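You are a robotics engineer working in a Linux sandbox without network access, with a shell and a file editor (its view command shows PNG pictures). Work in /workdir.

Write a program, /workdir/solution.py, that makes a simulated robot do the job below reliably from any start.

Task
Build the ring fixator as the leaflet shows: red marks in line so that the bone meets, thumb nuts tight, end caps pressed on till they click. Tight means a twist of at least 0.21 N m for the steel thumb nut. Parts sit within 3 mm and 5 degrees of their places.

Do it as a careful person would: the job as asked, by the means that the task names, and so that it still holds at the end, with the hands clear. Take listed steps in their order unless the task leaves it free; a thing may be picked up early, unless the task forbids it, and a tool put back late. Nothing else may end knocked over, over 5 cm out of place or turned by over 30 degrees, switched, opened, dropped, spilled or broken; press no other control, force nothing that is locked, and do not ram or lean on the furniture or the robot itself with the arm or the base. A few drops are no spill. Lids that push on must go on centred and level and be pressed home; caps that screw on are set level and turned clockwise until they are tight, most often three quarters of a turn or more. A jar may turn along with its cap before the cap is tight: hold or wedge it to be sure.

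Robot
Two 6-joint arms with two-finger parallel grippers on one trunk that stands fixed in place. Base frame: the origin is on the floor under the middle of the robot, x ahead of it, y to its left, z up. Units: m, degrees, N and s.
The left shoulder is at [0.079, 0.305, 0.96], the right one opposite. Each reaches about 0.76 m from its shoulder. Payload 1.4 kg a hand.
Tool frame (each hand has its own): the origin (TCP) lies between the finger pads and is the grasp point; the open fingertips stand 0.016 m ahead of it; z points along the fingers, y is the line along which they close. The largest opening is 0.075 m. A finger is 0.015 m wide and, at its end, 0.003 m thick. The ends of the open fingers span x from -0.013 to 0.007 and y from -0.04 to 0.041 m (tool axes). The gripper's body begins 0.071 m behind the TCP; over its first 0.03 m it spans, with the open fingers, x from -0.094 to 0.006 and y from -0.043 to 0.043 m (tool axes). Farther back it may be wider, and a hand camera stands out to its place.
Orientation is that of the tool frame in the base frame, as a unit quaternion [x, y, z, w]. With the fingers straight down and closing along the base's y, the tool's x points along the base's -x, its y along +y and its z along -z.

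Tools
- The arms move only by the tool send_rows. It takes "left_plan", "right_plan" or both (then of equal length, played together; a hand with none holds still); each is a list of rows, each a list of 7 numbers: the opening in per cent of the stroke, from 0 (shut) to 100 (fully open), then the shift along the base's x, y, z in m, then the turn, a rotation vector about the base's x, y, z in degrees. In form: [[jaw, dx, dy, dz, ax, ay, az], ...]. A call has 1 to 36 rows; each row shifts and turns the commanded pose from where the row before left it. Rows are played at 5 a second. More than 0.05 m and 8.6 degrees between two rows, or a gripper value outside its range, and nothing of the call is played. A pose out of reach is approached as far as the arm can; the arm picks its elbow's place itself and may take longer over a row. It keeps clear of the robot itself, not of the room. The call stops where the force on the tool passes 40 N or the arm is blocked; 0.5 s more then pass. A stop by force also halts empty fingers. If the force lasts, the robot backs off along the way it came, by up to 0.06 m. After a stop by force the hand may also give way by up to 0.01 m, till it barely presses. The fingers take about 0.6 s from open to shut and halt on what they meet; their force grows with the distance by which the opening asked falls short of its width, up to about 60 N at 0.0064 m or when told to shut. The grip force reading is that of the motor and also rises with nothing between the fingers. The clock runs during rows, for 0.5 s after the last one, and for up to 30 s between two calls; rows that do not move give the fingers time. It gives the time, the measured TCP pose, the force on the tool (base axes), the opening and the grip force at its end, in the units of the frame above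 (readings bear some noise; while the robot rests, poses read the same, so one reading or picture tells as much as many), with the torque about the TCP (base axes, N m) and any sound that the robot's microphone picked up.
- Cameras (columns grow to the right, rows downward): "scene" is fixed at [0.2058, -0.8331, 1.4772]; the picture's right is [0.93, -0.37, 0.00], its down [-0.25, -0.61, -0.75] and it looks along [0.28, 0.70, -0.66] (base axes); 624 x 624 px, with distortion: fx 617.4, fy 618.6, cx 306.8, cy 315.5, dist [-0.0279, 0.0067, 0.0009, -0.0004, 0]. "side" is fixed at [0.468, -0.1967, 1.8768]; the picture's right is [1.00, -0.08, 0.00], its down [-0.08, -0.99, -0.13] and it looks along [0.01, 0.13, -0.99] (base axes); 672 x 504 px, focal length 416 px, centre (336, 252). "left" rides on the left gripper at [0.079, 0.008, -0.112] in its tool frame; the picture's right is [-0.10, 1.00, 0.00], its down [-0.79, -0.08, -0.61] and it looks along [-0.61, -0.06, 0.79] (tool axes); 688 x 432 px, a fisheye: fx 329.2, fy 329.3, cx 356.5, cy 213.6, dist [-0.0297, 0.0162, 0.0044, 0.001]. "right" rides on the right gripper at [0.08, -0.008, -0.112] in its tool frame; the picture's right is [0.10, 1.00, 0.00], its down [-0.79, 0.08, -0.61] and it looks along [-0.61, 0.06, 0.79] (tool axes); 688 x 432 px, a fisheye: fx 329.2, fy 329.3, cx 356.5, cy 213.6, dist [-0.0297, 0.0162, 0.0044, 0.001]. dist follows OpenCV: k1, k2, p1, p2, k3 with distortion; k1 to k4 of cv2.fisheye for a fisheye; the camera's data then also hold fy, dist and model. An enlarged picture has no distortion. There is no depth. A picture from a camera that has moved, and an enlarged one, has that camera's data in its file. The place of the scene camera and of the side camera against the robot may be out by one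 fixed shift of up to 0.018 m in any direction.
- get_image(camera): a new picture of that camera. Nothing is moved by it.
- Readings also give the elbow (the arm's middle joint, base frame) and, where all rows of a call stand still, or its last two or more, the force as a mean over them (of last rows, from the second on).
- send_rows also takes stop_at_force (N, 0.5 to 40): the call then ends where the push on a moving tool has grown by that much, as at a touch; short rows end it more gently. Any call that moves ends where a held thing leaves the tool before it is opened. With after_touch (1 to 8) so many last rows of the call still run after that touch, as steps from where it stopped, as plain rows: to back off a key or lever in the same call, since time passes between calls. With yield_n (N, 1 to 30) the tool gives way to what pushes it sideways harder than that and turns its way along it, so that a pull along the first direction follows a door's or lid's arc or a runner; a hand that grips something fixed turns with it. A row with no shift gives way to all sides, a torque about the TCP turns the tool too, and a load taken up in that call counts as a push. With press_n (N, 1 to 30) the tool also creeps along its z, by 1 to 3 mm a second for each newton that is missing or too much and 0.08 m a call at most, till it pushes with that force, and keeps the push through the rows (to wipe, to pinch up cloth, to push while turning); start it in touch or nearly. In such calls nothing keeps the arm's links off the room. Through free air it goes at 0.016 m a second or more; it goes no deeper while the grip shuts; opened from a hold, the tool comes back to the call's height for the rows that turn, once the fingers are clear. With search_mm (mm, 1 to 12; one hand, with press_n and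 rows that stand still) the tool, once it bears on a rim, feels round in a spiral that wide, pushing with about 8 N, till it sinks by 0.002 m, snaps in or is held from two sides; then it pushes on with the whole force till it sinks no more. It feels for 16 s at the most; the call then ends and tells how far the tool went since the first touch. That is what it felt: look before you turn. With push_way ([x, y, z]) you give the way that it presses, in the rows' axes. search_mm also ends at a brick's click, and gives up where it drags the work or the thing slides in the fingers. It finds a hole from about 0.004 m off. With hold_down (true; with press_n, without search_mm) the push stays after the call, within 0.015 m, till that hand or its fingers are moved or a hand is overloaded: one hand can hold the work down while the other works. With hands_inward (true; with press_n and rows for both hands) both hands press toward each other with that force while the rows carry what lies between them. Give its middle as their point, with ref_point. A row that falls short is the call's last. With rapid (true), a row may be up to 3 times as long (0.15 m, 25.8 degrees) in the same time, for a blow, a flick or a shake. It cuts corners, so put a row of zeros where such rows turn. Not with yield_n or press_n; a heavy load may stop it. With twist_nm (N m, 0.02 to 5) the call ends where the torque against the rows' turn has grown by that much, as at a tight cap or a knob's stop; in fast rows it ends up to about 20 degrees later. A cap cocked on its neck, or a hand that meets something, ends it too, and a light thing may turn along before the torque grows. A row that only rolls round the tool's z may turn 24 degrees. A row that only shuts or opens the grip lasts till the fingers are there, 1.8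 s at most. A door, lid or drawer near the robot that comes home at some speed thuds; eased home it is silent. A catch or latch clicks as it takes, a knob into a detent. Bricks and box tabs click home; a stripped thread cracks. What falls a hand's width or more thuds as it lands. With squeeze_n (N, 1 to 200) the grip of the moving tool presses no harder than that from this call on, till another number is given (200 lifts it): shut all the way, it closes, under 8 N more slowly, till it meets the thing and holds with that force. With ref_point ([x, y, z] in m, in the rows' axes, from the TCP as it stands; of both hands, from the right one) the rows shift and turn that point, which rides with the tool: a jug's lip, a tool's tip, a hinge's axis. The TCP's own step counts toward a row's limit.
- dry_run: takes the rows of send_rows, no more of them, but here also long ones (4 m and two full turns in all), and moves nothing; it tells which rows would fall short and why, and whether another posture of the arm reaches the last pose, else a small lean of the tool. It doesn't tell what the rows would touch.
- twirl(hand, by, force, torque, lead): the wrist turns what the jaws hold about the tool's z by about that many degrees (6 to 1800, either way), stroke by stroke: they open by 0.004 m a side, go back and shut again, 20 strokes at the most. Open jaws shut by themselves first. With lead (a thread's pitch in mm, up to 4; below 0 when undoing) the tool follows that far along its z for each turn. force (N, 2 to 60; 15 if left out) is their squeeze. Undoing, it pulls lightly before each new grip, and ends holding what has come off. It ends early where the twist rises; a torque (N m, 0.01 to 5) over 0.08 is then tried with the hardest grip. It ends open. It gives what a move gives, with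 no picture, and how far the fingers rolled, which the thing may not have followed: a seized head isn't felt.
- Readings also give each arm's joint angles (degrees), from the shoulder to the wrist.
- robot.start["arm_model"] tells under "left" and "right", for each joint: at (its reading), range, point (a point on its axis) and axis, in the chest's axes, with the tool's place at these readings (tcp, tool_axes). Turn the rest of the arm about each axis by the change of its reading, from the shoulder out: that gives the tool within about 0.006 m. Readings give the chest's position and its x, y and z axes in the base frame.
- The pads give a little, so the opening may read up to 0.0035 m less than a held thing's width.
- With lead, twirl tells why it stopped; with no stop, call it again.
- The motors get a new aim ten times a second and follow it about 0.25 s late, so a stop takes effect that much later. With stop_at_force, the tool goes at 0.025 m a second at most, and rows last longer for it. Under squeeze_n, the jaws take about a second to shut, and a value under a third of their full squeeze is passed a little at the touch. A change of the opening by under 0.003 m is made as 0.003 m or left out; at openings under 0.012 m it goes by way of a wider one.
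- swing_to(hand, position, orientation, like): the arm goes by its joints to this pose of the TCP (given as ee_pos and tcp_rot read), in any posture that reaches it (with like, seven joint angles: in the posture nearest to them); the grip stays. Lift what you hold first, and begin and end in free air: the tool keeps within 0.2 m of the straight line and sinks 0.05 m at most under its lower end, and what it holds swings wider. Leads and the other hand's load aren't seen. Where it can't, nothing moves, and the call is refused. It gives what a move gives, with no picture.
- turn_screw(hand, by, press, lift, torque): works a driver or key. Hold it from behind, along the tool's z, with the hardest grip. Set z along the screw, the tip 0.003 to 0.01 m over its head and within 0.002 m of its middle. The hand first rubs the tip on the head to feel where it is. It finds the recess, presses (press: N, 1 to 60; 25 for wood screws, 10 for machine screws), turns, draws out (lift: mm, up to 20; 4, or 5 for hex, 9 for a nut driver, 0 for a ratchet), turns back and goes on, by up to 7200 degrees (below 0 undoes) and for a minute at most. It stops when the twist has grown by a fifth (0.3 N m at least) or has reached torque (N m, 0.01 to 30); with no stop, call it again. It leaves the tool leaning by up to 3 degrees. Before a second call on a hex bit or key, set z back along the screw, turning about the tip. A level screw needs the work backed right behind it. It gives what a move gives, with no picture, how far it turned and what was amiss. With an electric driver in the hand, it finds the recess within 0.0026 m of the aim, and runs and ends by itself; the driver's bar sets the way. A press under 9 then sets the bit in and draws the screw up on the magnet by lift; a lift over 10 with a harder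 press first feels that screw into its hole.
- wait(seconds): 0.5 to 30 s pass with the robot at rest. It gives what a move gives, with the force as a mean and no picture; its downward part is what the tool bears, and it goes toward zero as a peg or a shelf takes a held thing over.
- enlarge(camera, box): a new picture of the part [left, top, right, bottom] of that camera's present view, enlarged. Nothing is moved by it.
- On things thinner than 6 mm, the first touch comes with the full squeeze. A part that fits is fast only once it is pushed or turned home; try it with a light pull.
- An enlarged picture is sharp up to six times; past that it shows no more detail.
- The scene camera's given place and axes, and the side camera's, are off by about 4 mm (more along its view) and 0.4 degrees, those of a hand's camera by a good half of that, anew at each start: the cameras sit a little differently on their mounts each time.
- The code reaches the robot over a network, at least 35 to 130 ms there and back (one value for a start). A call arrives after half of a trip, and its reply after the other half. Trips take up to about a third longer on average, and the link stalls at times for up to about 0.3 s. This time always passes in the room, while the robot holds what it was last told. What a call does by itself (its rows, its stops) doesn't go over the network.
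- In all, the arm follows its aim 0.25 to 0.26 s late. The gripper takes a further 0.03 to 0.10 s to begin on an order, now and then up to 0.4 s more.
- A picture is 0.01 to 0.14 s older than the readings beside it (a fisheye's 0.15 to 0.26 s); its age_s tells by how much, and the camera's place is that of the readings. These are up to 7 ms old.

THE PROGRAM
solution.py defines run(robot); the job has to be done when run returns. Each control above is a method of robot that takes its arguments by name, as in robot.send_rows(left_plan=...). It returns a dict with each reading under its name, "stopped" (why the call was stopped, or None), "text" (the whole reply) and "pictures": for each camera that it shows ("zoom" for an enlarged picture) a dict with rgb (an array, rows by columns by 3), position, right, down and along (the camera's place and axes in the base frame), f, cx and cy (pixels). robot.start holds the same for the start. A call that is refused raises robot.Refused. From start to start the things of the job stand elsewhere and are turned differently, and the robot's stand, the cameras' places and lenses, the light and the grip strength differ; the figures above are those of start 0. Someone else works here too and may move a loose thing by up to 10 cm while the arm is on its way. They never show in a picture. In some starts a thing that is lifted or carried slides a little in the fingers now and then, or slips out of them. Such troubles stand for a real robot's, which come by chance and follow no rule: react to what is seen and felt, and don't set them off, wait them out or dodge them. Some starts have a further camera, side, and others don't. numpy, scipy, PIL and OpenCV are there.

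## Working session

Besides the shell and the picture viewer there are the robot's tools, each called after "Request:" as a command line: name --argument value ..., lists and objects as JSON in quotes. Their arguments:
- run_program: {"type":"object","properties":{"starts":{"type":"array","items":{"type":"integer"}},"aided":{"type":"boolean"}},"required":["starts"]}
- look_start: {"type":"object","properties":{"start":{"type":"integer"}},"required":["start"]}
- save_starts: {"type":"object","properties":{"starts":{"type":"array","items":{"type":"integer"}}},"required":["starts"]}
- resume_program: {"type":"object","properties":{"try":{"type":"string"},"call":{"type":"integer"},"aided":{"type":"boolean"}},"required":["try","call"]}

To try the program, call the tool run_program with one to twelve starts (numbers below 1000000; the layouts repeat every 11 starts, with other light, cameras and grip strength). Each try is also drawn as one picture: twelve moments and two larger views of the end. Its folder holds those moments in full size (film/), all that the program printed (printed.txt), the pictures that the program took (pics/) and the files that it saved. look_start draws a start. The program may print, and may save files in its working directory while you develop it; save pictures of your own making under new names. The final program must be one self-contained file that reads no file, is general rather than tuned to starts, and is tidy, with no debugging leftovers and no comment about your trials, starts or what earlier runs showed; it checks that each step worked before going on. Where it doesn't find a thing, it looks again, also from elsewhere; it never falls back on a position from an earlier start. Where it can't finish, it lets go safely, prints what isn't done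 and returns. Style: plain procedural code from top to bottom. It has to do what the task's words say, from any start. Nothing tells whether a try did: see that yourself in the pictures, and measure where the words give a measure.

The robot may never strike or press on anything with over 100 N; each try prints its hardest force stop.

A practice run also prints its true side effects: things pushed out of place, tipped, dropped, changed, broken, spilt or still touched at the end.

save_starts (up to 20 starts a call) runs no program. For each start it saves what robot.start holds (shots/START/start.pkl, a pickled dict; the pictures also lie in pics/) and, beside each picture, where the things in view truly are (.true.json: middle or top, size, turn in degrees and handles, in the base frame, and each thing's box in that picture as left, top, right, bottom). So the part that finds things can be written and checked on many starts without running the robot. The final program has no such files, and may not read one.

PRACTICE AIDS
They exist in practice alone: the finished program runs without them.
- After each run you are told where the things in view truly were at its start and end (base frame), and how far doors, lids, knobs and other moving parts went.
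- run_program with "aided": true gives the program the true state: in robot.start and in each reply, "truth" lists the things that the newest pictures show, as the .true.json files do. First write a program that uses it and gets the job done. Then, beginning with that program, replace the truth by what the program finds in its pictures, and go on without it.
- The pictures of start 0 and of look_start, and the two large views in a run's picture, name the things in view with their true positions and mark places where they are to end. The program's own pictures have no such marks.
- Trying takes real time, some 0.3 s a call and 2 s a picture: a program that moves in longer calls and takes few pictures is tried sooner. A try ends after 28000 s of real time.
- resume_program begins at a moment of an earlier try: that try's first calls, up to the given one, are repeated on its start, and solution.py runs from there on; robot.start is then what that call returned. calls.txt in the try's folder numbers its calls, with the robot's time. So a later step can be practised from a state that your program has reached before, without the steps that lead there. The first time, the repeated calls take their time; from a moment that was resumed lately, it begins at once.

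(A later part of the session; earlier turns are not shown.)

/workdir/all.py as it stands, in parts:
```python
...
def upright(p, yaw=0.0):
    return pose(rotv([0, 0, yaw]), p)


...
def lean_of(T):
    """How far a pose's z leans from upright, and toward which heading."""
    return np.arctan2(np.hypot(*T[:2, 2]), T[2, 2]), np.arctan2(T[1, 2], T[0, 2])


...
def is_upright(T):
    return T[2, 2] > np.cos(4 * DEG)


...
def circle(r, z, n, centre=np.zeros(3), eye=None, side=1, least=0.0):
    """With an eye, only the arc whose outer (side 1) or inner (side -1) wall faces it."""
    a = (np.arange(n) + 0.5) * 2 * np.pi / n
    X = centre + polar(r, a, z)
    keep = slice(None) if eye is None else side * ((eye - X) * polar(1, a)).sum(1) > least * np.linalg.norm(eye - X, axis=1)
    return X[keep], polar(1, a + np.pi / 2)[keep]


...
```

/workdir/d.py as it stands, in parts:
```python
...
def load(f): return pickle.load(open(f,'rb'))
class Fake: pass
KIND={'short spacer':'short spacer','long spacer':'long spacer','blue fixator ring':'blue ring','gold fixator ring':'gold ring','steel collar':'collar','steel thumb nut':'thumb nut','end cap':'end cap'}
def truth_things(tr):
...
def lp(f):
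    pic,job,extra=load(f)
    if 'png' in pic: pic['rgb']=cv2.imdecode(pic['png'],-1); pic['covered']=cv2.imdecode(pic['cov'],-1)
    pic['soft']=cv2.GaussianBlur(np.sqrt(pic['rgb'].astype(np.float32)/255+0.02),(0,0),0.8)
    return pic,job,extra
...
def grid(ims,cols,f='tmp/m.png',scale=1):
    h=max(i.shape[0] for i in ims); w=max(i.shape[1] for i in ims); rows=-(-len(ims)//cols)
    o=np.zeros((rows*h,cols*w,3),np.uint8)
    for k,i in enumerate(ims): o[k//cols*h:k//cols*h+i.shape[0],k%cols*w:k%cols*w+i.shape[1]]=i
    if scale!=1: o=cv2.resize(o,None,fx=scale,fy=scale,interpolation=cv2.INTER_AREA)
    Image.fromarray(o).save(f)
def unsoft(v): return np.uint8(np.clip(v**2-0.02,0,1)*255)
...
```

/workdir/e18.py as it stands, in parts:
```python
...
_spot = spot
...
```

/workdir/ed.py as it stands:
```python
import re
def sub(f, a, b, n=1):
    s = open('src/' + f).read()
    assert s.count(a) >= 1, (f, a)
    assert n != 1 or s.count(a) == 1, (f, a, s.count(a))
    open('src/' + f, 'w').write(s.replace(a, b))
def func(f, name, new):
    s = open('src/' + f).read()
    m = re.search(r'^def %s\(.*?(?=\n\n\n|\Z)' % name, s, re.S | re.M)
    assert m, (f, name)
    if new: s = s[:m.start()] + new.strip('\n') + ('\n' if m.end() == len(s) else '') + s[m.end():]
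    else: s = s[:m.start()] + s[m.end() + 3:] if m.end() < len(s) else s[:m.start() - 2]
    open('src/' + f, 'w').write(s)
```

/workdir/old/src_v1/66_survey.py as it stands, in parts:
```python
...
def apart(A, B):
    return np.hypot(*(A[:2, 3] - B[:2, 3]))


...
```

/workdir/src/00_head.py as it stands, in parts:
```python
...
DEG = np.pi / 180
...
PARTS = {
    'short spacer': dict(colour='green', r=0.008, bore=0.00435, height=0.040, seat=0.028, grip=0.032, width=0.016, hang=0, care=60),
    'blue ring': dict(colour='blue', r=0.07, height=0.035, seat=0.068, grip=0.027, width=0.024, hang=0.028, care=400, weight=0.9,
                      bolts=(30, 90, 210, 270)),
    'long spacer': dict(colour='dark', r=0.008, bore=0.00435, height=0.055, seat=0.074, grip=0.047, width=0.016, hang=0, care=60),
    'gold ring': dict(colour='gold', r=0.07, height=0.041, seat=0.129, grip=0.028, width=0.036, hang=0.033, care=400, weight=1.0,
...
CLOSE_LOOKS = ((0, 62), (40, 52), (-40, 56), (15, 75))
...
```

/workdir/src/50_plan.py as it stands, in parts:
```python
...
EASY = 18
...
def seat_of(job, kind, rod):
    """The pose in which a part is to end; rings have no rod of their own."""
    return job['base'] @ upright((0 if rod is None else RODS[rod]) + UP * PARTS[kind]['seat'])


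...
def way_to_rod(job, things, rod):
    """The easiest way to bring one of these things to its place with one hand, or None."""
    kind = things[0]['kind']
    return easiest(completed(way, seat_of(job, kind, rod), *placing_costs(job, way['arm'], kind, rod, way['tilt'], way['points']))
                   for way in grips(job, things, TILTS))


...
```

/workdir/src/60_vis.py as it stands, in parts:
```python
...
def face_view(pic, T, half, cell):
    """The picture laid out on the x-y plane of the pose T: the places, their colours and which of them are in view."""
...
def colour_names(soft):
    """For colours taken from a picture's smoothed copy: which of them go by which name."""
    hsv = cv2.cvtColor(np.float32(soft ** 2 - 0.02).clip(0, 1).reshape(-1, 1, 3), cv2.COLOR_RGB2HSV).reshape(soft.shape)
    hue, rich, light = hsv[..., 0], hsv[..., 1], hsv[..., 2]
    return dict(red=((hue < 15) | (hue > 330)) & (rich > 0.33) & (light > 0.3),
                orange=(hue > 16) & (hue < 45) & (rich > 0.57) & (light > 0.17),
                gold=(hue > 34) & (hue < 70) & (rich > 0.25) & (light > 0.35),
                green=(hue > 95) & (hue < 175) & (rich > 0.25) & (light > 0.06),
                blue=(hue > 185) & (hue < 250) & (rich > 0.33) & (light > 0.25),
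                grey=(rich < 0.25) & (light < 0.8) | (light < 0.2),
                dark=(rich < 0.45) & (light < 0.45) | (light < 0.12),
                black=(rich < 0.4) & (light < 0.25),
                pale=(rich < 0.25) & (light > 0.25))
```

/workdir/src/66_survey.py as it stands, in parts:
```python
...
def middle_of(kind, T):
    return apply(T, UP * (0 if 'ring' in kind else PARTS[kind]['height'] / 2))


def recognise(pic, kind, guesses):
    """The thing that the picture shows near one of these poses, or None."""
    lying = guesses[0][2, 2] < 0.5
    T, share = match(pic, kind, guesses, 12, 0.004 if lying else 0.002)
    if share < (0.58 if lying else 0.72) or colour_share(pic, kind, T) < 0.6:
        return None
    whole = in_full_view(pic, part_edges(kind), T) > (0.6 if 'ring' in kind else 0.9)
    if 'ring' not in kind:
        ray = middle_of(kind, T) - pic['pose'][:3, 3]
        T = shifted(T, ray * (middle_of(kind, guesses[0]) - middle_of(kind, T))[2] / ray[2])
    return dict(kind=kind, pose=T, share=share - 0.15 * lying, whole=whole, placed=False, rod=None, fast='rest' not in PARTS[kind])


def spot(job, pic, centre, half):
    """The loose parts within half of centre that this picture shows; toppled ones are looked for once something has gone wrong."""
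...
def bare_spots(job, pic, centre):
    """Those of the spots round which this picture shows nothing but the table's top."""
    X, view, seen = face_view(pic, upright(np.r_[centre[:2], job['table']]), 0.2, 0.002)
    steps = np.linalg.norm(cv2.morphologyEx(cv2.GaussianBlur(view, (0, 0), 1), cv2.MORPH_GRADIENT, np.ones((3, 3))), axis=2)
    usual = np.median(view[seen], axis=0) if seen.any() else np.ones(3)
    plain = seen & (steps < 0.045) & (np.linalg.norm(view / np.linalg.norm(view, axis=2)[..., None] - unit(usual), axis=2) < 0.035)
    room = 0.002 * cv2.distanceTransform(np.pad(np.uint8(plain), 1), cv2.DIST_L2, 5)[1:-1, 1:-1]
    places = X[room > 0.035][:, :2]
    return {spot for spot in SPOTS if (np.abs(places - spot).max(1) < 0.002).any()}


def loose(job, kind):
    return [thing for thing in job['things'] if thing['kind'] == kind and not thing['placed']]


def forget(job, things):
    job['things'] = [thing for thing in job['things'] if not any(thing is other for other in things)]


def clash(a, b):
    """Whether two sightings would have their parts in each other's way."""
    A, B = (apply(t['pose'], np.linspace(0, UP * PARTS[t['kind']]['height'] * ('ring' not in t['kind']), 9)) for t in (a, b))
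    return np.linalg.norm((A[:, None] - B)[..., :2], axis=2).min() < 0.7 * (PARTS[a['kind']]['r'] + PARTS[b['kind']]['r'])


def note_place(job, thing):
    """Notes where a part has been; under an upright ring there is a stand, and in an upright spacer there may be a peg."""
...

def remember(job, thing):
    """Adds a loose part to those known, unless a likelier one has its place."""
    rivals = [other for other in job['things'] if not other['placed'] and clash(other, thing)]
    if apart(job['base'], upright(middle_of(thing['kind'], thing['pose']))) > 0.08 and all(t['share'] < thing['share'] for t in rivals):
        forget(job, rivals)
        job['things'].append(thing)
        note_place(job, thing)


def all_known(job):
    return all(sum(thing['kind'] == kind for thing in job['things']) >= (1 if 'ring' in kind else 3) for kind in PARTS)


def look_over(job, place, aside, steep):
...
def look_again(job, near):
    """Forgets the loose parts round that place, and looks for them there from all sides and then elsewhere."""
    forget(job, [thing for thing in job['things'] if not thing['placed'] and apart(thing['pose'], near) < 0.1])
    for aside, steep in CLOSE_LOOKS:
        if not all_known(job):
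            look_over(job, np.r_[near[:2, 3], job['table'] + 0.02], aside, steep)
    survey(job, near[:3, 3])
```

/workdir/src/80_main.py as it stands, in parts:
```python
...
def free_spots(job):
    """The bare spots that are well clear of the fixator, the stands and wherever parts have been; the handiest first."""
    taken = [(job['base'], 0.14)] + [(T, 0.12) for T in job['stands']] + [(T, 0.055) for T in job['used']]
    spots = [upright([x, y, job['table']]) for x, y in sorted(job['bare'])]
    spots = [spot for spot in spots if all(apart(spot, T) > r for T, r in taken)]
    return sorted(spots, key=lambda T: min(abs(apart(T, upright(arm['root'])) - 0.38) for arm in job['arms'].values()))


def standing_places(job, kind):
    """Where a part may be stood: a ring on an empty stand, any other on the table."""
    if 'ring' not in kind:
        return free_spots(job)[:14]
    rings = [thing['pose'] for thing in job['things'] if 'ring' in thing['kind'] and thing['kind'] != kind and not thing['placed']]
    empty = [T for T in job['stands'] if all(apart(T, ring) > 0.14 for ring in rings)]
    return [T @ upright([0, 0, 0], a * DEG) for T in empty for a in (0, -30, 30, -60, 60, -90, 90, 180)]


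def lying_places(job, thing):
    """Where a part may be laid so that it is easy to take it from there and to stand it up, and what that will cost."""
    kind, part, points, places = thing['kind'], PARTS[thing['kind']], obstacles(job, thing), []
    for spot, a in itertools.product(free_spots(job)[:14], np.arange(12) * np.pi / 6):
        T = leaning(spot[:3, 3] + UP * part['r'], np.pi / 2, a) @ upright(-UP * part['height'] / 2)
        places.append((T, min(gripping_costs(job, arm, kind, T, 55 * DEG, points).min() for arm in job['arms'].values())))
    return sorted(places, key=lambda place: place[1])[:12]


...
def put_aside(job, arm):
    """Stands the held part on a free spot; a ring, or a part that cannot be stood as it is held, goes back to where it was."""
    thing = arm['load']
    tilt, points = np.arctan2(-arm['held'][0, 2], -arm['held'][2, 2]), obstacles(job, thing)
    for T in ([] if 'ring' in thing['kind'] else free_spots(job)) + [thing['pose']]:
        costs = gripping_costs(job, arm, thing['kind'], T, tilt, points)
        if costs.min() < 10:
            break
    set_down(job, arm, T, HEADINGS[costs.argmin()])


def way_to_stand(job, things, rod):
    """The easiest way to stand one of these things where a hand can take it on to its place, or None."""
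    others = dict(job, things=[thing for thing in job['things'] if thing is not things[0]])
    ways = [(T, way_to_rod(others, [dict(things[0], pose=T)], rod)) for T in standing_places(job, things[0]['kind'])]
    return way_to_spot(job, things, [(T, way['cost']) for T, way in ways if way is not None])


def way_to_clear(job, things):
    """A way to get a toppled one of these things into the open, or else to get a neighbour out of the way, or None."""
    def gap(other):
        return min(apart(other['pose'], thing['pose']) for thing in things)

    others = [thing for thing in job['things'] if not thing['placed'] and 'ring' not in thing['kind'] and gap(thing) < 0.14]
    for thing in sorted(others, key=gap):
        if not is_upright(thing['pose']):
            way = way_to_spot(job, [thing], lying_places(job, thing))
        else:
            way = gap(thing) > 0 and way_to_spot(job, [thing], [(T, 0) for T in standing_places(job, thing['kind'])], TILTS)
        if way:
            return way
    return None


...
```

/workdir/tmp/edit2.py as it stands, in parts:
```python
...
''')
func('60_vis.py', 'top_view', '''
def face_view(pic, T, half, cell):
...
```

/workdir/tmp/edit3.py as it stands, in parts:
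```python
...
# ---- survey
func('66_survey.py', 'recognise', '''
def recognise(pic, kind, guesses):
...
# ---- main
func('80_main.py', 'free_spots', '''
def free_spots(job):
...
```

View /workdir/tmp/m.png

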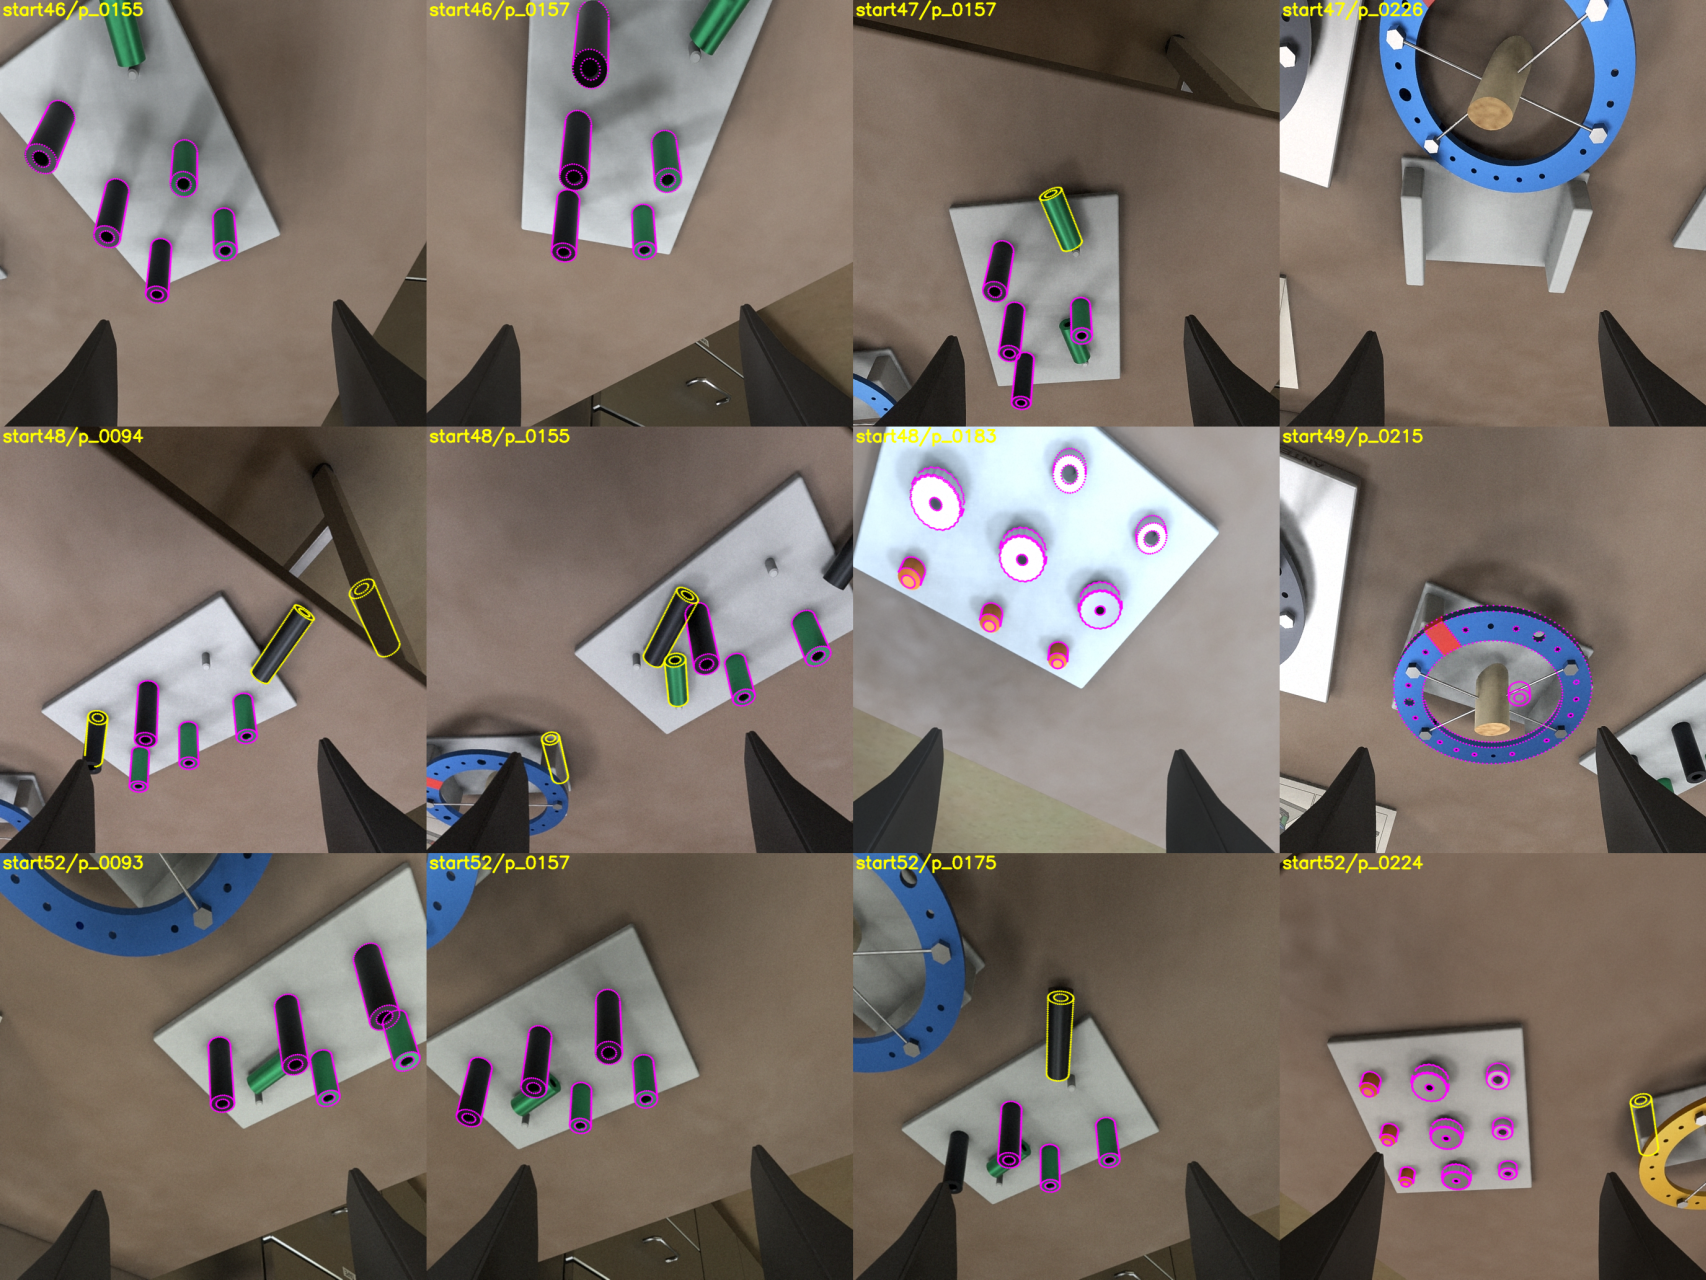

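```bash
cd /workdir && cat > tmp/edit4.py <<'E'
import sys; sys.path.insert(0, '/workdir')
from ed import *
sub('60_vis.py', "black=(rich < 0.4) & (light < 0.25)", "black=(rich < 0.33) & (light < 0.2)")
sub('66_survey.py', "> (0.6 if 'ring' in kind else 0.9)", "> (0.6 if 'ring' in kind else 0.99 if lying else 0.9)")
func('66_survey.py', 'remember', '''
def remember(job, thing):
    """Adds a loose part to those known, unless likelier ones have its place or make up the number."""
    kind, middle = thing['kind'], upright(middle_of(thing['kind'], thing['pose']))
    rivals = [other for other in job['things'] if not other['placed'] and clash(other, thing)]
    if missing(job, kind) == 0 and not any(other['kind'] == kind for other in rivals):
        rivals += sorted(loose(job, kind), key=lambda other: other['share'])[:1] or [thing]
    doubt = 0.1 * sum(apart(T, middle) < 0.035 for T in job['failed'])
    if apart(job['base'], middle) > 0.08 and thing['share'] - doubt > 0.35 and all(other['share'] < thing['share'] for other in rivals):
        forget(job, rivals)
        job['things'].append(thing)
        note_place(job, thing)
''')
func('66_survey.py', 'all_known', '''
def all_known(job):
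    return not any(missing(job, kind) for kind in PARTS)
''')
sub('66_survey.py', "def forget(job, things):", '''def missing(job, kind):
    return (1 if 'ring' in kind else 3) - sum(thing['kind'] == kind for thing in job['things'])


def forget(job, things):''')
sub('66_survey.py', """    for aside, steep in CLOSE_LOOKS:
        if not all_known(job):
""", """    for i, (aside, steep) in enumerate(CLOSE_LOOKS):
        if i < 2 or not all_known(job):
""")
E
python3 tmp/edit4.py && cat > t46.py <<'E'
from d import *
ims=[]
for s in (44,46,47,48,49,50,52,54):
    n,job=load('runs/027_start%d/ck_begin.pkl'%s); bare=set(); im=np.zeros((600,330,3),np.uint8)
    px=lambda p:(int((p[0]-0.1)/0.002),int((0.65-p[1])/0.002))
    for f in sorted(glob.glob('runs/027_start%d/p_*_spot.pkl'%s)):
        pic,_,ex=lp(f); bare|=bare_spots(job,pic,ex['centre'])
        X,view,seen=face_view(pic,upright(np.r_[ex['centre'][:2],job['table']]),0.2,0.0015)
        u=((X[seen][:,0]-0.1)/0.002).astype(int); v=((0.65-X[seen][:,1])/0.002).astype(int); ok=(u>=0)&(u<330)&(v>=0)&(v<600); im[v[ok],u[ok]]=unsoft(view[seen])[ok]
    job.update(bare=bare,pegs=[],failed=[])
    for p in bare: cv2.circle(im,px(p),3,(0,255,255),-1)
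    for k,T in enumerate(free_spots(job)): cv2.circle(im,px(T[:3,3]),5,(255,0,0) if k<14 else (255,255,0),-1)
    ims.append(im)
grid(ims,4,scale=1.1)
E
python3 t46.py
```

```text
(no output)
```

View /workdir/tmp/m.png

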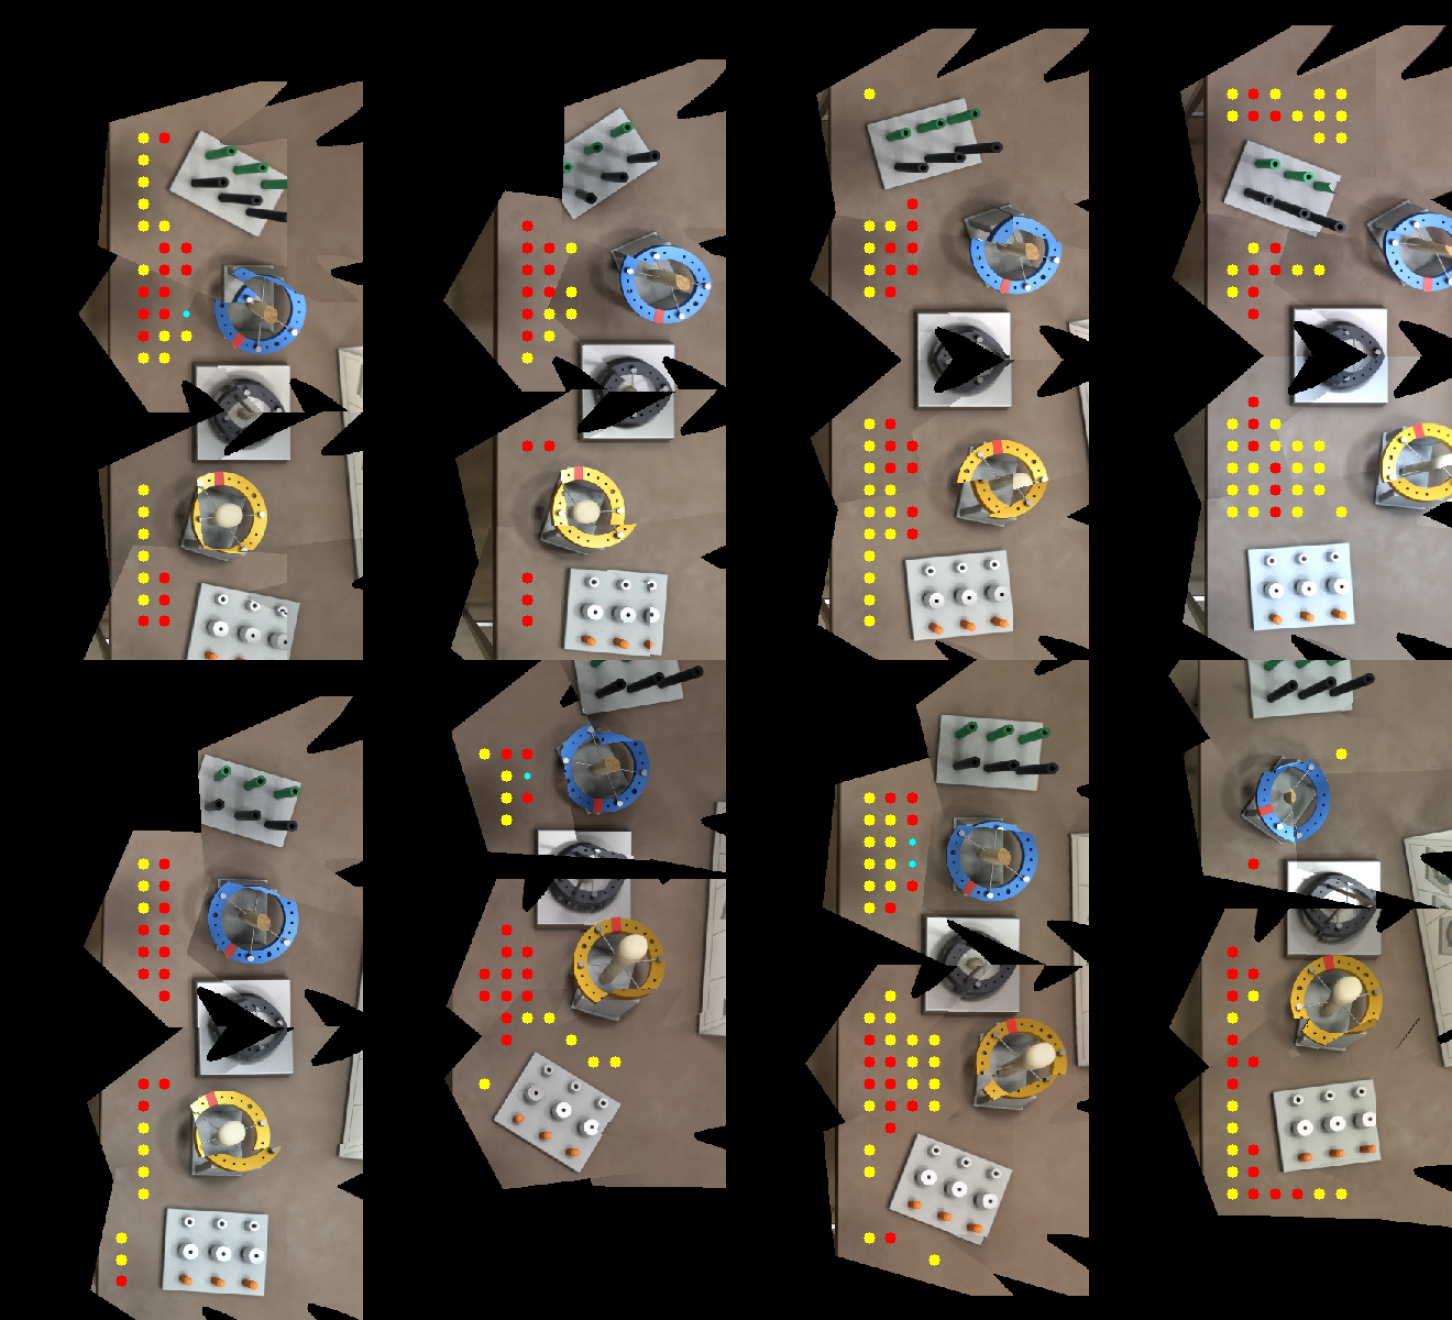

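```bash
cd /workdir && cat > tmp/edit5.py <<'E'
import sys; sys.path.insert(0, '/workdir')
from ed import *
sub('66_survey.py', "room > 0.035", "room > 0.032")
func('80_main.py', 'free_spots', '''
def free_spots(job, near):
    """The bare spots that are well clear of the fixator, the stands and wherever parts have been; the nearest first."""
    taken = [(job['base'], 0.14)] + [(T, 0.12) for T in job['stands']] + [(T, 0.055) for T in job['used']]
    spots = [upright([x, y, job['table']]) for x, y in sorted(job['bare'])]
    return sorted((spot for spot in spots if all(apart(spot, T) > r for T, r in taken)), key=lambda spot: apart(spot, near))[:30]
''')
func('80_main.py', 'standing_places', '''
def standing_places(job, thing):
    """Where a part may be stood: a ring on an empty stand, any other on the table."""
    if 'ring' not in thing['kind']:
        return free_spots(job, thing['pose'])
    rings = [other['pose'] for other in job['things'] if 'ring' in other['kind'] and other is not thing and not other['placed']]
    empty = [T for T in job['stands'] if all(apart(T, ring) > 0.14 for ring in rings)]
    return [T @ upright([0, 0, 0], a * DEG) for T in empty for a in (0, -30, 30, -60, 60, -90, 90, 180)]
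''')
sub('80_main.py', "itertools.product(free_spots(job)[:14], np", "itertools.product(free_spots(job, thing['pose']), np")
sub('80_main.py', "else free_spots(job)) +", "else free_spots(job, thing['pose'])) +")
sub('80_main.py', "standing_places(job, things[0]['kind'])", "standing_places(job, things[0])")
sub('80_main.py', "standing_places(job, thing['kind'])", "standing_places(job, thing)")
E
python3 tmp/edit5.py && cat > t47.py <<'E'
from d import *
import sys
def scenario(s,calls,kind,rod):
    run='runs/027_start%d'%s; n,job=load(run+'/ck_begin.pkl'); job.update(bare=set(),pegs=[],failed=[],used=[])
    for t in job['things']: note_place(job,t)
    for f in sorted(glob.glob(run+'/p_*_spot.pkl')):
        pic,_,ex=lp(f); job['bare']|=bare_spots(job,pic,ex['centre'])
    for t in job['things']:
        if list(PARTS).index(t['kind'])<list(PARTS).index(kind):
            t['rod']=None if 'ring' in t['kind'] else sum(o['kind']==t['kind'] and o['placed'] for o in job['things']); t['placed']=True; t['pose']=seat_of(job,t['kind'],t['rod'])
    job['failed']=[np.eye(4)]; first=True
    for c in calls:
        pic,_,ex=lp(run+'/p_%04d_drop.pkl'%c)
        if first: forget(job,[t for t in job['things'] if not t['placed'] and apart(t['pose'],upright(ex['centre']))<0.1]); first=False
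        for t in spot(job,pic,ex['centre'],0.16):
            if list(PARTS).index(t['kind'])>=list(PARTS).index(kind): remember(job,t)
    return job
def show(w): return 'None' if not w else '%s %s lean %.0f tilt %.0f pick %.0f place %.0f drop %.0f cost %.1f goal %s lean %.0f'%(w['thing']['kind'],w['arm']['hand'],lean_of(w['start'])[0]/DEG,w['tilt']/DEG,w['pick']/DEG,w['place']/DEG,w['drop']*1000,w['cost'],w['goal'][:3,3].round(2),lean_of(w['goal'])[0]/DEG)
CASES=[(44,(152,154),'short spacer'),(44,(198,200),'end cap'),(46,(75,77),'short spacer'),(47,(78,80),'short spacer'),(47,(224,226),'blue ring'),(48,(92,94),'long spacer'),(48,(138,140),'short spacer'),(48,(153,155),'long spacer'),(48,(217,219),'gold ring'),(52,(74,76),'short spacer'),(52,(173,175),'long spacer'),(54,(93,95),'long spacer'),(54,(164,166),'long spacer')]
for s,calls,kind in CASES:
    job=scenario(s,calls,kind,0)
    for rod in ([None] if 'ring' in kind else [2]):
      for keep_others in (False,):
        down=[t for t in loose(job,kind) if not is_upright(t['pose'])][:1]
        forget(job,[t for t in loose(job,kind) if is_upright(t['pose'])])
        print(s,calls,kind,'known',len(down), [ (middle_of(kind,t['pose']).round(3),np.round(np.array(lean_of(t['pose']))/DEG)) for t in down])
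        for it in range(5 if down else 0):
            t0=time.time(); way=way_to_rod(job,down,rod)
            if way is not None and (way['cost']<=EASY or rod is None): print('   rod:',show(way),'%.1fs'%(time.time()-t0)); break
            move=way_to_stand(job,down,rod)
            if way is not None and (move is None or move['cost']>min(way['cost'],1.5*EASY)): print('   rod(hard):',show(way)); break
            move=move or way_to_clear(job,down); print('   move:',show(move),'%.1fs'%(time.time()-t0))
            if not move: break
            move['thing']['pose']=move['goal']; job['used'].append(move['goal'])
E
python3 t47.py
```

```text
44 (152, 154) short spacer known 1 [(array([0.5  , 0.324, 0.752]), array([89., 18.]))]
   move: short spacer left lean 89 tilt 95 pick 18 place 60 drop 0 cost 3.2 goal [0.35 0.06 0.75] lean 90 6.6s
   rod: short spacer left lean 90 tilt 55 pick 60 place -51 drop 5 cost -2.1 goal [ 0.51 -0.15  0.77] lean 0 0.2s
44 (198, 200) end cap known 1 [(array([ 0.544, -0.547,  0.751]), array([87., 11.]))]
   move: None 6.6s
46 (75, 77) short spacer known 1 [(array([0.438, 0.34 , 0.753]), array([89., 15.]))]
   move: short spacer left lean 91 tilt -40 pick 15 place 78 drop 0 cost 0.4 goal [0.4  0.16 0.74] lean 0 2.7s
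   rod: short spacer right lean 0 tilt 35 pick 72 place 36 drop 37 cost -0.2 goal [ 0.54 -0.11  0.77] lean 0 0.1s
47 (78, 80) short spacer known 1 [(array([0.482, 0.416, 0.753]), array([89., 28.]))]
   move: short spacer left lean 89 tilt 125 pick 27 place -90 drop 0 cost -3.0 goal [ 0.36 -0.18  0.75] lean 90 5.4s
   rod: short spacer right lean 90 tilt 55 pick -90 place 36 drop 5 cost -1.8 goal [ 0.5  -0.06  0.77] lean 0 0.1s
47 (224, 226) blue ring known 1 [(array([0.495, 0.166, 0.759]), array([ 16., -50.]))]
   move: blue ring left lean 16 tilt 50 pick -51 place -75 drop 0 cost -1.8 goal [0.59 0.2  0.78] lean 0 3.3s
   rod: blue ring left lean 0 tilt 35 pick 42 place 0 drop 0 cost 0.3 goal [ 0.53 -0.    0.81] lean 0 0.1s
48 (92, 94) long spacer known 1 [(array([0.346, 0.339, 0.75 ]), array([81.,  5.]))]
   rod: long spacer left lean 81 tilt 65 pick 6 place -78 drop 0 cost 1.0 goal [ 0.52 -0.05  0.81] lean 0 0.2s
48 (138, 140) short spacer known 1 [(array([0.489, 0.299, 0.75 ]), array([89., 38.]))]
   move: short spacer left lean 89 tilt 105 pick 39 place -60 drop 0 cost -0.3 goal [ 0.35 -0.1   0.74] lean 90 4.5s
   rod: short spacer right lean 90 tilt 55 pick -60 place -21 drop 5 cost -2.1 goal [ 0.52 -0.05  0.76] lean 0 0.0s
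48 (153, 155) long spacer known 1 [(array([0.454, 0.268, 0.75 ]), array([90.,  7.]))]
   move: long spacer left lean 90 tilt 125 pick 6 place -60 drop 0 cost -3.1 goal [ 0.39 -0.06  0.74] lean 90 4.5s
   rod: long spacer right lean 90 tilt 55 pick -60 place -21 drop 0 cost -2.2 goal [ 0.52 -0.05  0.81] lean 0 0.1s
48 (217, 219) gold ring known 1 [(array([ 0.606, -0.199,  0.767]), array([ 26., 169.]))]
   rod: gold ring right lean 26 tilt 40 pick -12 place 63 drop 0 cost 2.8 goal [0.55 0.   0.87] lean 0 0.4s
52 (74, 76) short spacer known 1 [(array([0.607, 0.488, 0.754]), array([89.,  6.]))]
   move: long spacer left lean 0 tilt 35 pick -36 place -54 drop 0 cost -2.4 goal [0.44 0.4  0.74] lean 0 6.3s
   move: short spacer left lean 91 tilt -55 pick 6 place -90 drop 0 cost -3.1 goal [0.4  0.18 0.75] lean 90 5.7s
   rod: short spacer left lean 90 tilt 55 pick 90 place -36 drop 5 cost -2.0 goal [0.51 0.04 0.77] lean 0 0.1s
52 (173, 175) long spacer known 1 [(array([0.503, 0.425, 0.754]), array([87., 51.]))]
   move: long spacer left lean 93 tilt -40 pick 51 place -93 drop 0 cost -2.1 goal [0.4  0.36 0.74] lean 0 5.4s
   rod: long spacer left lean 0 tilt 35 pick 72 place -30 drop 0 cost -2.4 goal [0.51 0.04 0.81] lean 0 0.1s
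54 (93, 95) long spacer known 1 [(array([0.584, 0.612, 0.754]), array([98., 27.]))]
   move: long spacer left lean 82 tilt -40 pick 27 place -99 drop 0 cost -3.5 goal [0.4  0.28 0.74] lean 0 3.9s
   rod: long spacer left lean 0 tilt 35 pick 69 place -42 drop 0 cost -2.4 goal [0.51 0.14 0.81] lean 0 0.1s
54 (164, 166) long spacer known 1 [(array([0.382, 0.562, 0.754]), array([78., 28.]))]
   move: long spacer left lean 78 tilt 110 pick 27 place -60 drop 0 cost -2.1 goal [0.35 0.02 0.75] lean 90 5.2s
   rod: long spacer right lean 90 tilt 55 pick -60 place 45 drop 0 cost -2.3 goal [0.51 0.14 0.81] lean 0 0.1s
```

```bash
cd /workdir && ls && wc -l src/* && cat build.py && cat dbg.py
```

```text
all.py
build.py
cam.py
d.py
dbg.py
dev.py
dims.py
e1.py
e10.py
e11.py
e12.py
e13.py
e14.py
e15.py
e16.py
e17.py
e18.py
e2.py
e3.py
e4.py
e5.py
e6.py
e7.py
e8.py
e9.py
ed.py
kin.py
models.py
mont.py
old
pics
runs
shots
show.py
solution.py
src
start0
t1.py
t10.py
t11.py
t12.py
t13.py
t14.py
t15.py
t16.py
t17.py
t18.py
t19.py
t2.py
t20.py
t21.py
t22.py
t23.py
t24.py
t25.py
t26.py
t27.py
t28.py
t29.py
t3.py
t30.py
t31.py
t32.py
t33.py
t34.py
t35.py
t36.py
t37.py
t38.py
t4.py
t40.py
t41.py
t42.py
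t43.py
t44.py
t45.py
t46.py
t47.py
t5.py
t6.py
t7.py
t8.py
t9.py
tmp
tr.py
vis.py
xlib.py
xp.py
   81 src/00_head.py
   93 src/10_geom.py
  114 src/20_kin.py
   84 src/30_cam.py
  123 src/40_move.py
  164 src/50_plan.py
  107 src/55_models.py
  117 src/60_vis.py
  134 src/65_find.py
  210 src/66_survey.py
  294 src/70_handle.py
  201 src/80_main.py
 1722 total
import glob,sys
def source(extra=(), skip=()):
    fs=[f for f in sorted(glob.glob('/workdir/src/[0-9]*.py')) if not any(s in f for s in skip)]
    return ''.join(open(f).read() for f in fs)+''.join('\n\n'+open('/workdir/'+e).read() for e in extra)
if __name__=='__main__':
    open('/workdir/solution.py','w').write(source(sys.argv[1:]))
import pickle, time, copy, traceback, sys, os
from PIL import Image
np.set_printoptions(precision=4, suppress=True, linewidth=200)
DBG = dict(n=0, log=[], clock=0, fits=[], job=None, depth=0, save='all')
class Spy:
    def __init__(s, robot): s._r = robot; s.start = robot.start; s.Refused = robot.Refused
    def __getattr__(s, name):
        f = getattr(s._r, name)
        def call(**kw):
            r = f(**kw); DBG['n'] += 1; DBG['clock'] = r.get('clock', DBG['clock'])
            DBG['log'].append((DBG['n'], name, kw, {k: v for k, v in r.items() if k not in ('pictures',)}))
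            if 'truth' in r: DBG['truth'] = r['truth']
            if r.get('stopped'): say('STOPPED: %s' % r['stopped'])
            for l in r.get('text', '').split('\n'):
                if l.split(':')[0] not in r and l.strip() and 'joints allow' not in l and name not in ('get_image', 'enlarge'): say('TEXT ' + l[:200])
            for k in r:
                if 'sound' in k or 'heard' in k or 'reach' in k: say('%s: %s' % (k.upper(), r[k]))
            return r
        return call
TRACE = open('trace.txt', 'w')
def say(*a): print('[%d %.0fs]' % (DBG['n'], DBG['clock']), *a, file=TRACE, flush=True)
def slim(job):
    j = {k: v for k, v in job.items() if k != 'robot'}; j = copy.deepcopy(j)
    for a in j['arms'].values(): a['lens'] = dict(a['lens'], rgb=np.zeros((432, 688, 0), np.uint8))
    return j
def keep(pic, tag, job=None, **extra):
    ok, jpg = cv2.imencode('.png', pic['rgb'], [cv2.IMWRITE_PNG_COMPRESSION, 3])
    pickle.dump((dict({k: v for k, v in pic.items() if k not in ('soft', 'field', 'rgb', 'covered')}, png=jpg, cov=cv2.imencode('.png', pic['covered'])[1]), slim(job) if job else None, extra), open('p_%s.pkl' % tag, 'wb'))
def checkpoint(job, tag):
    pickle.dump((DBG['n'], slim(job)), open('ck_%s.pkl' % tag, 'wb')); say('checkpoint', tag)
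def save_log(): pickle.dump(DBG['log'], open('log.pkl', 'wb'))
def restore(robot, f):
    n, job = pickle.load(open(f, 'rb')); job['robot'] = Spy(robot); DBG['n'] = n; DBG['job'] = job
    for a in job['arms'].values(): a['lens'] = dict(a['lens'], rgb=np.zeros((432, 688, 3), np.uint8))
    return job
def mm(v): return (np.asarray(v) * 1000).round(1)
def pp(T): x = untwist(T); return '%s mm %s deg' % (mm(x[:3]), (x[3:] / DEG).round(1))
def st(arm): return 'F %s Tq %s op %.1f' % (arm['force'], arm['torque'], arm['opening'] * 1000)
def hook(name, before=None, after=None):
    f = globals()[name]
    def g(*a, **k):
        state = before(*a, **k) if before else None
        try: r = f(*a, **k)
        except (Mishap, Unfinished) as e:
            if not getattr(e, 'told', 0): say('!! %s in %s: %s' % (type(e).__name__, name, e)); e.told = 1
            if after and name in ('locate', 'check_hold'): after(None, state, *a, **k)
            raise
        if after: after(r, state, *a, **k)
        return r
    globals()[name] = g
def fresh(*a, **k): DBG['fits'] = []
def shot(tag, fits=None, **extra):
    fits = DBG['fits'] if fits is None else fits
    if not fits: return 0
    pic, T, edges, share = max(fits, key=lambda f: f[3])
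    X, uv, n = image_edges(pic, inv(pic['pose']) @ T, edges)
    keep(pic, '%04d_%s' % (DBG['n'], tag), DBG['job'], T=T, uv=uv, share=share, **extra)
    return round(float(share), 2)
hook('fit', after=lambda r, s, pics, T, edges, *a, **k: DBG['fits'].append((pics[0], r[0], edges, r[1])))
hook('new_job', after=lambda r, s, robot: DBG.update(job=r))
hook('learn_errors', after=lambda r, s, job, arm, sightings, known: arm.update(sightings=sightings))
def cal_after(r, s, job, arm):
    rows = np.array([untwist(inv(true_pose(dict(arm, slack=sl), read)) @ job['base'] @ inv(C) @ inv(mount(arm))) for read, sl, C in arm['sightings']])
    x = arm['errors']; DBG['fits'] = []
    say('calibrated', arm['hand'], len(rows), 'rms', (rows.std(0) * ([1000] * 3 + [57.3] * 3)).round(2), 'off', (x[:6] / DEG).round(1), 'base', job['base'][:3, 3], round(yaw_of(job['base']) / DEG, 2))
hook('calibrate', after=cal_after)
hook('spot', after=lambda r, s, job, pic, c, half: (fresh(), keep(pic, '%04d_spot' % DBG['n'], job, centre=c), say('spot', c, [(t['kind'], round(float(t['share']), 2)) for t in r])))
hook('survey', after=lambda r, s, job, near: say('surveyed', all_known(job), [(t['kind'], t['pose'][:3, 3].round(3).tolist()) for t in job['things'] if not t['placed']]))
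hook('locate', lambda job, arm, thing, m: (fresh(), thing['pose'])[1],
     lambda r, s, job, arm, thing, m: say(' locate', shot('locate', kind=thing['kind']), mm(thing['pose'][:3, 3] - s[:3, 3]), 'colour %.2f' % (colour_share(DBG['fits'][-1][0], thing['kind'], DBG['fits'][-1][1]) if DBG['fits'] else -1)))
hook('check_hold', lambda job, arm: (fresh(), arm['held'])[1], lambda r, s, job, arm: say(' hold', shot('hold'), pp(inv(s) @ arm['held']), 'op', mm(arm['opening'])))
def frame_after(r, s, job, pic):
    say(' frame', shot('frame', DBG['fits'][:2]), None if r is None else mm(apply(r, UP * ROD_TOP) - apply(job['base'], UP * ROD_TOP))); fresh()
hook('sight_frame', fresh, frame_after)
hook('height_on_rod', None, lambda r, s, job, arm, kind, rod: say(' height', shot('height', DBG['fits'][-1:]), None if r is None else mm(r), 'colour %.2f' % colour_share(DBG['fits'][-1][0], kind, DBG['fits'][-1][1])))
hook('pick_up', lambda job, w: say('pick', w['thing']['kind'], w['arm']['hand'], w['thing']['pose'][:3, 3], 'tilt/pick/place/drop/cost', np.round([w['tilt'] / DEG, w['pick'] / DEG, w.get('place', 0) / DEG, w.get('drop', 0) * 1000, w.get('cost', 0)])),
     lambda r, s, job, w: say(' picked', st(w['arm'])))
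hook('settle', after=lambda r, s, job, arm, T, *a: r or say(' unsettled', mm(T[:3, 3] - tool(arm)[:3, 3]), (arm['trim'] / DEG).round(2)))
hook('line_up', after=lambda r, s, job, way, rod: say(' lined up', pp(inv(r) @ tool(way['arm']) @ way['arm']['held'])))
hook('find_hole', lambda *a: DBG['n'], lambda r, s, job, arm, mouth: say(' hole', r, 'circles', DBG['n'] - s - 1, mm(depth_on(arm, mouth))))
hook('slide_down', after=lambda r, s, job, arm, mouth, depth: say(' slid', mm(depth_on(arm, mouth)), 'of', mm(depth), st(arm)))
hook('press_cap', lambda *a: DBG['n'], lambda r, s, job, arm, mouth: say(' cap', r, 'force', 2 + 3 * (DBG['n'] - s - 1), mm(depth_on(arm, mouth)), st(arm)))
hook('widest_swing', after=lambda r, s, *a: say(' swing', r[0]['hand'], np.round(np.array(r[1:]) / DEG)))
def swing_after(r, s, job, arm, p, tilt, first, last, push=0, rest=0):
    if push: DBG.setdefault('tw', []).append(float(arm['torque'][2]))
    elif DBG.get('tw'): say('  twists', DBG.pop('tw'))
hook('swing', after=swing_after)
hook('tighten', after=lambda r, s, *a: say('  last twists', DBG.pop('tw', None)))
for name in ('relay', 'press_home', 'set_down', 'look_again', 'empty_hands'): hook(name, lambda *a, name=name: say('>>', name))
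hook('play'); hook('grasp'); hook('put_on'); hook('bring'); hook('find_way')
hook('install', lambda job, kind, rod: (checkpoint(job, '%s%s' % (kind.replace(' ', '_'), '' if rod is None else rod)), save_log()))
main = run
def run(robot):
    pickle.dump(robot.start, open('start.pkl', 'wb'))
    try: main(Spy(robot))
    except Exception: traceback.print_exc(file=TRACE); traceback.print_exc()
    print('calls', DBG['n'], 'clock', DBG['clock']); TRACE.flush()
    save_log()
def go_on(robot, ck):
    job = restore(robot, ck)
    steps = [(kind, rod) for kind in PARTS for rod in ([None] if 'ring' in kind else range(3))][sum(t['placed'] for t in job['things']):]
    return job, steps
```

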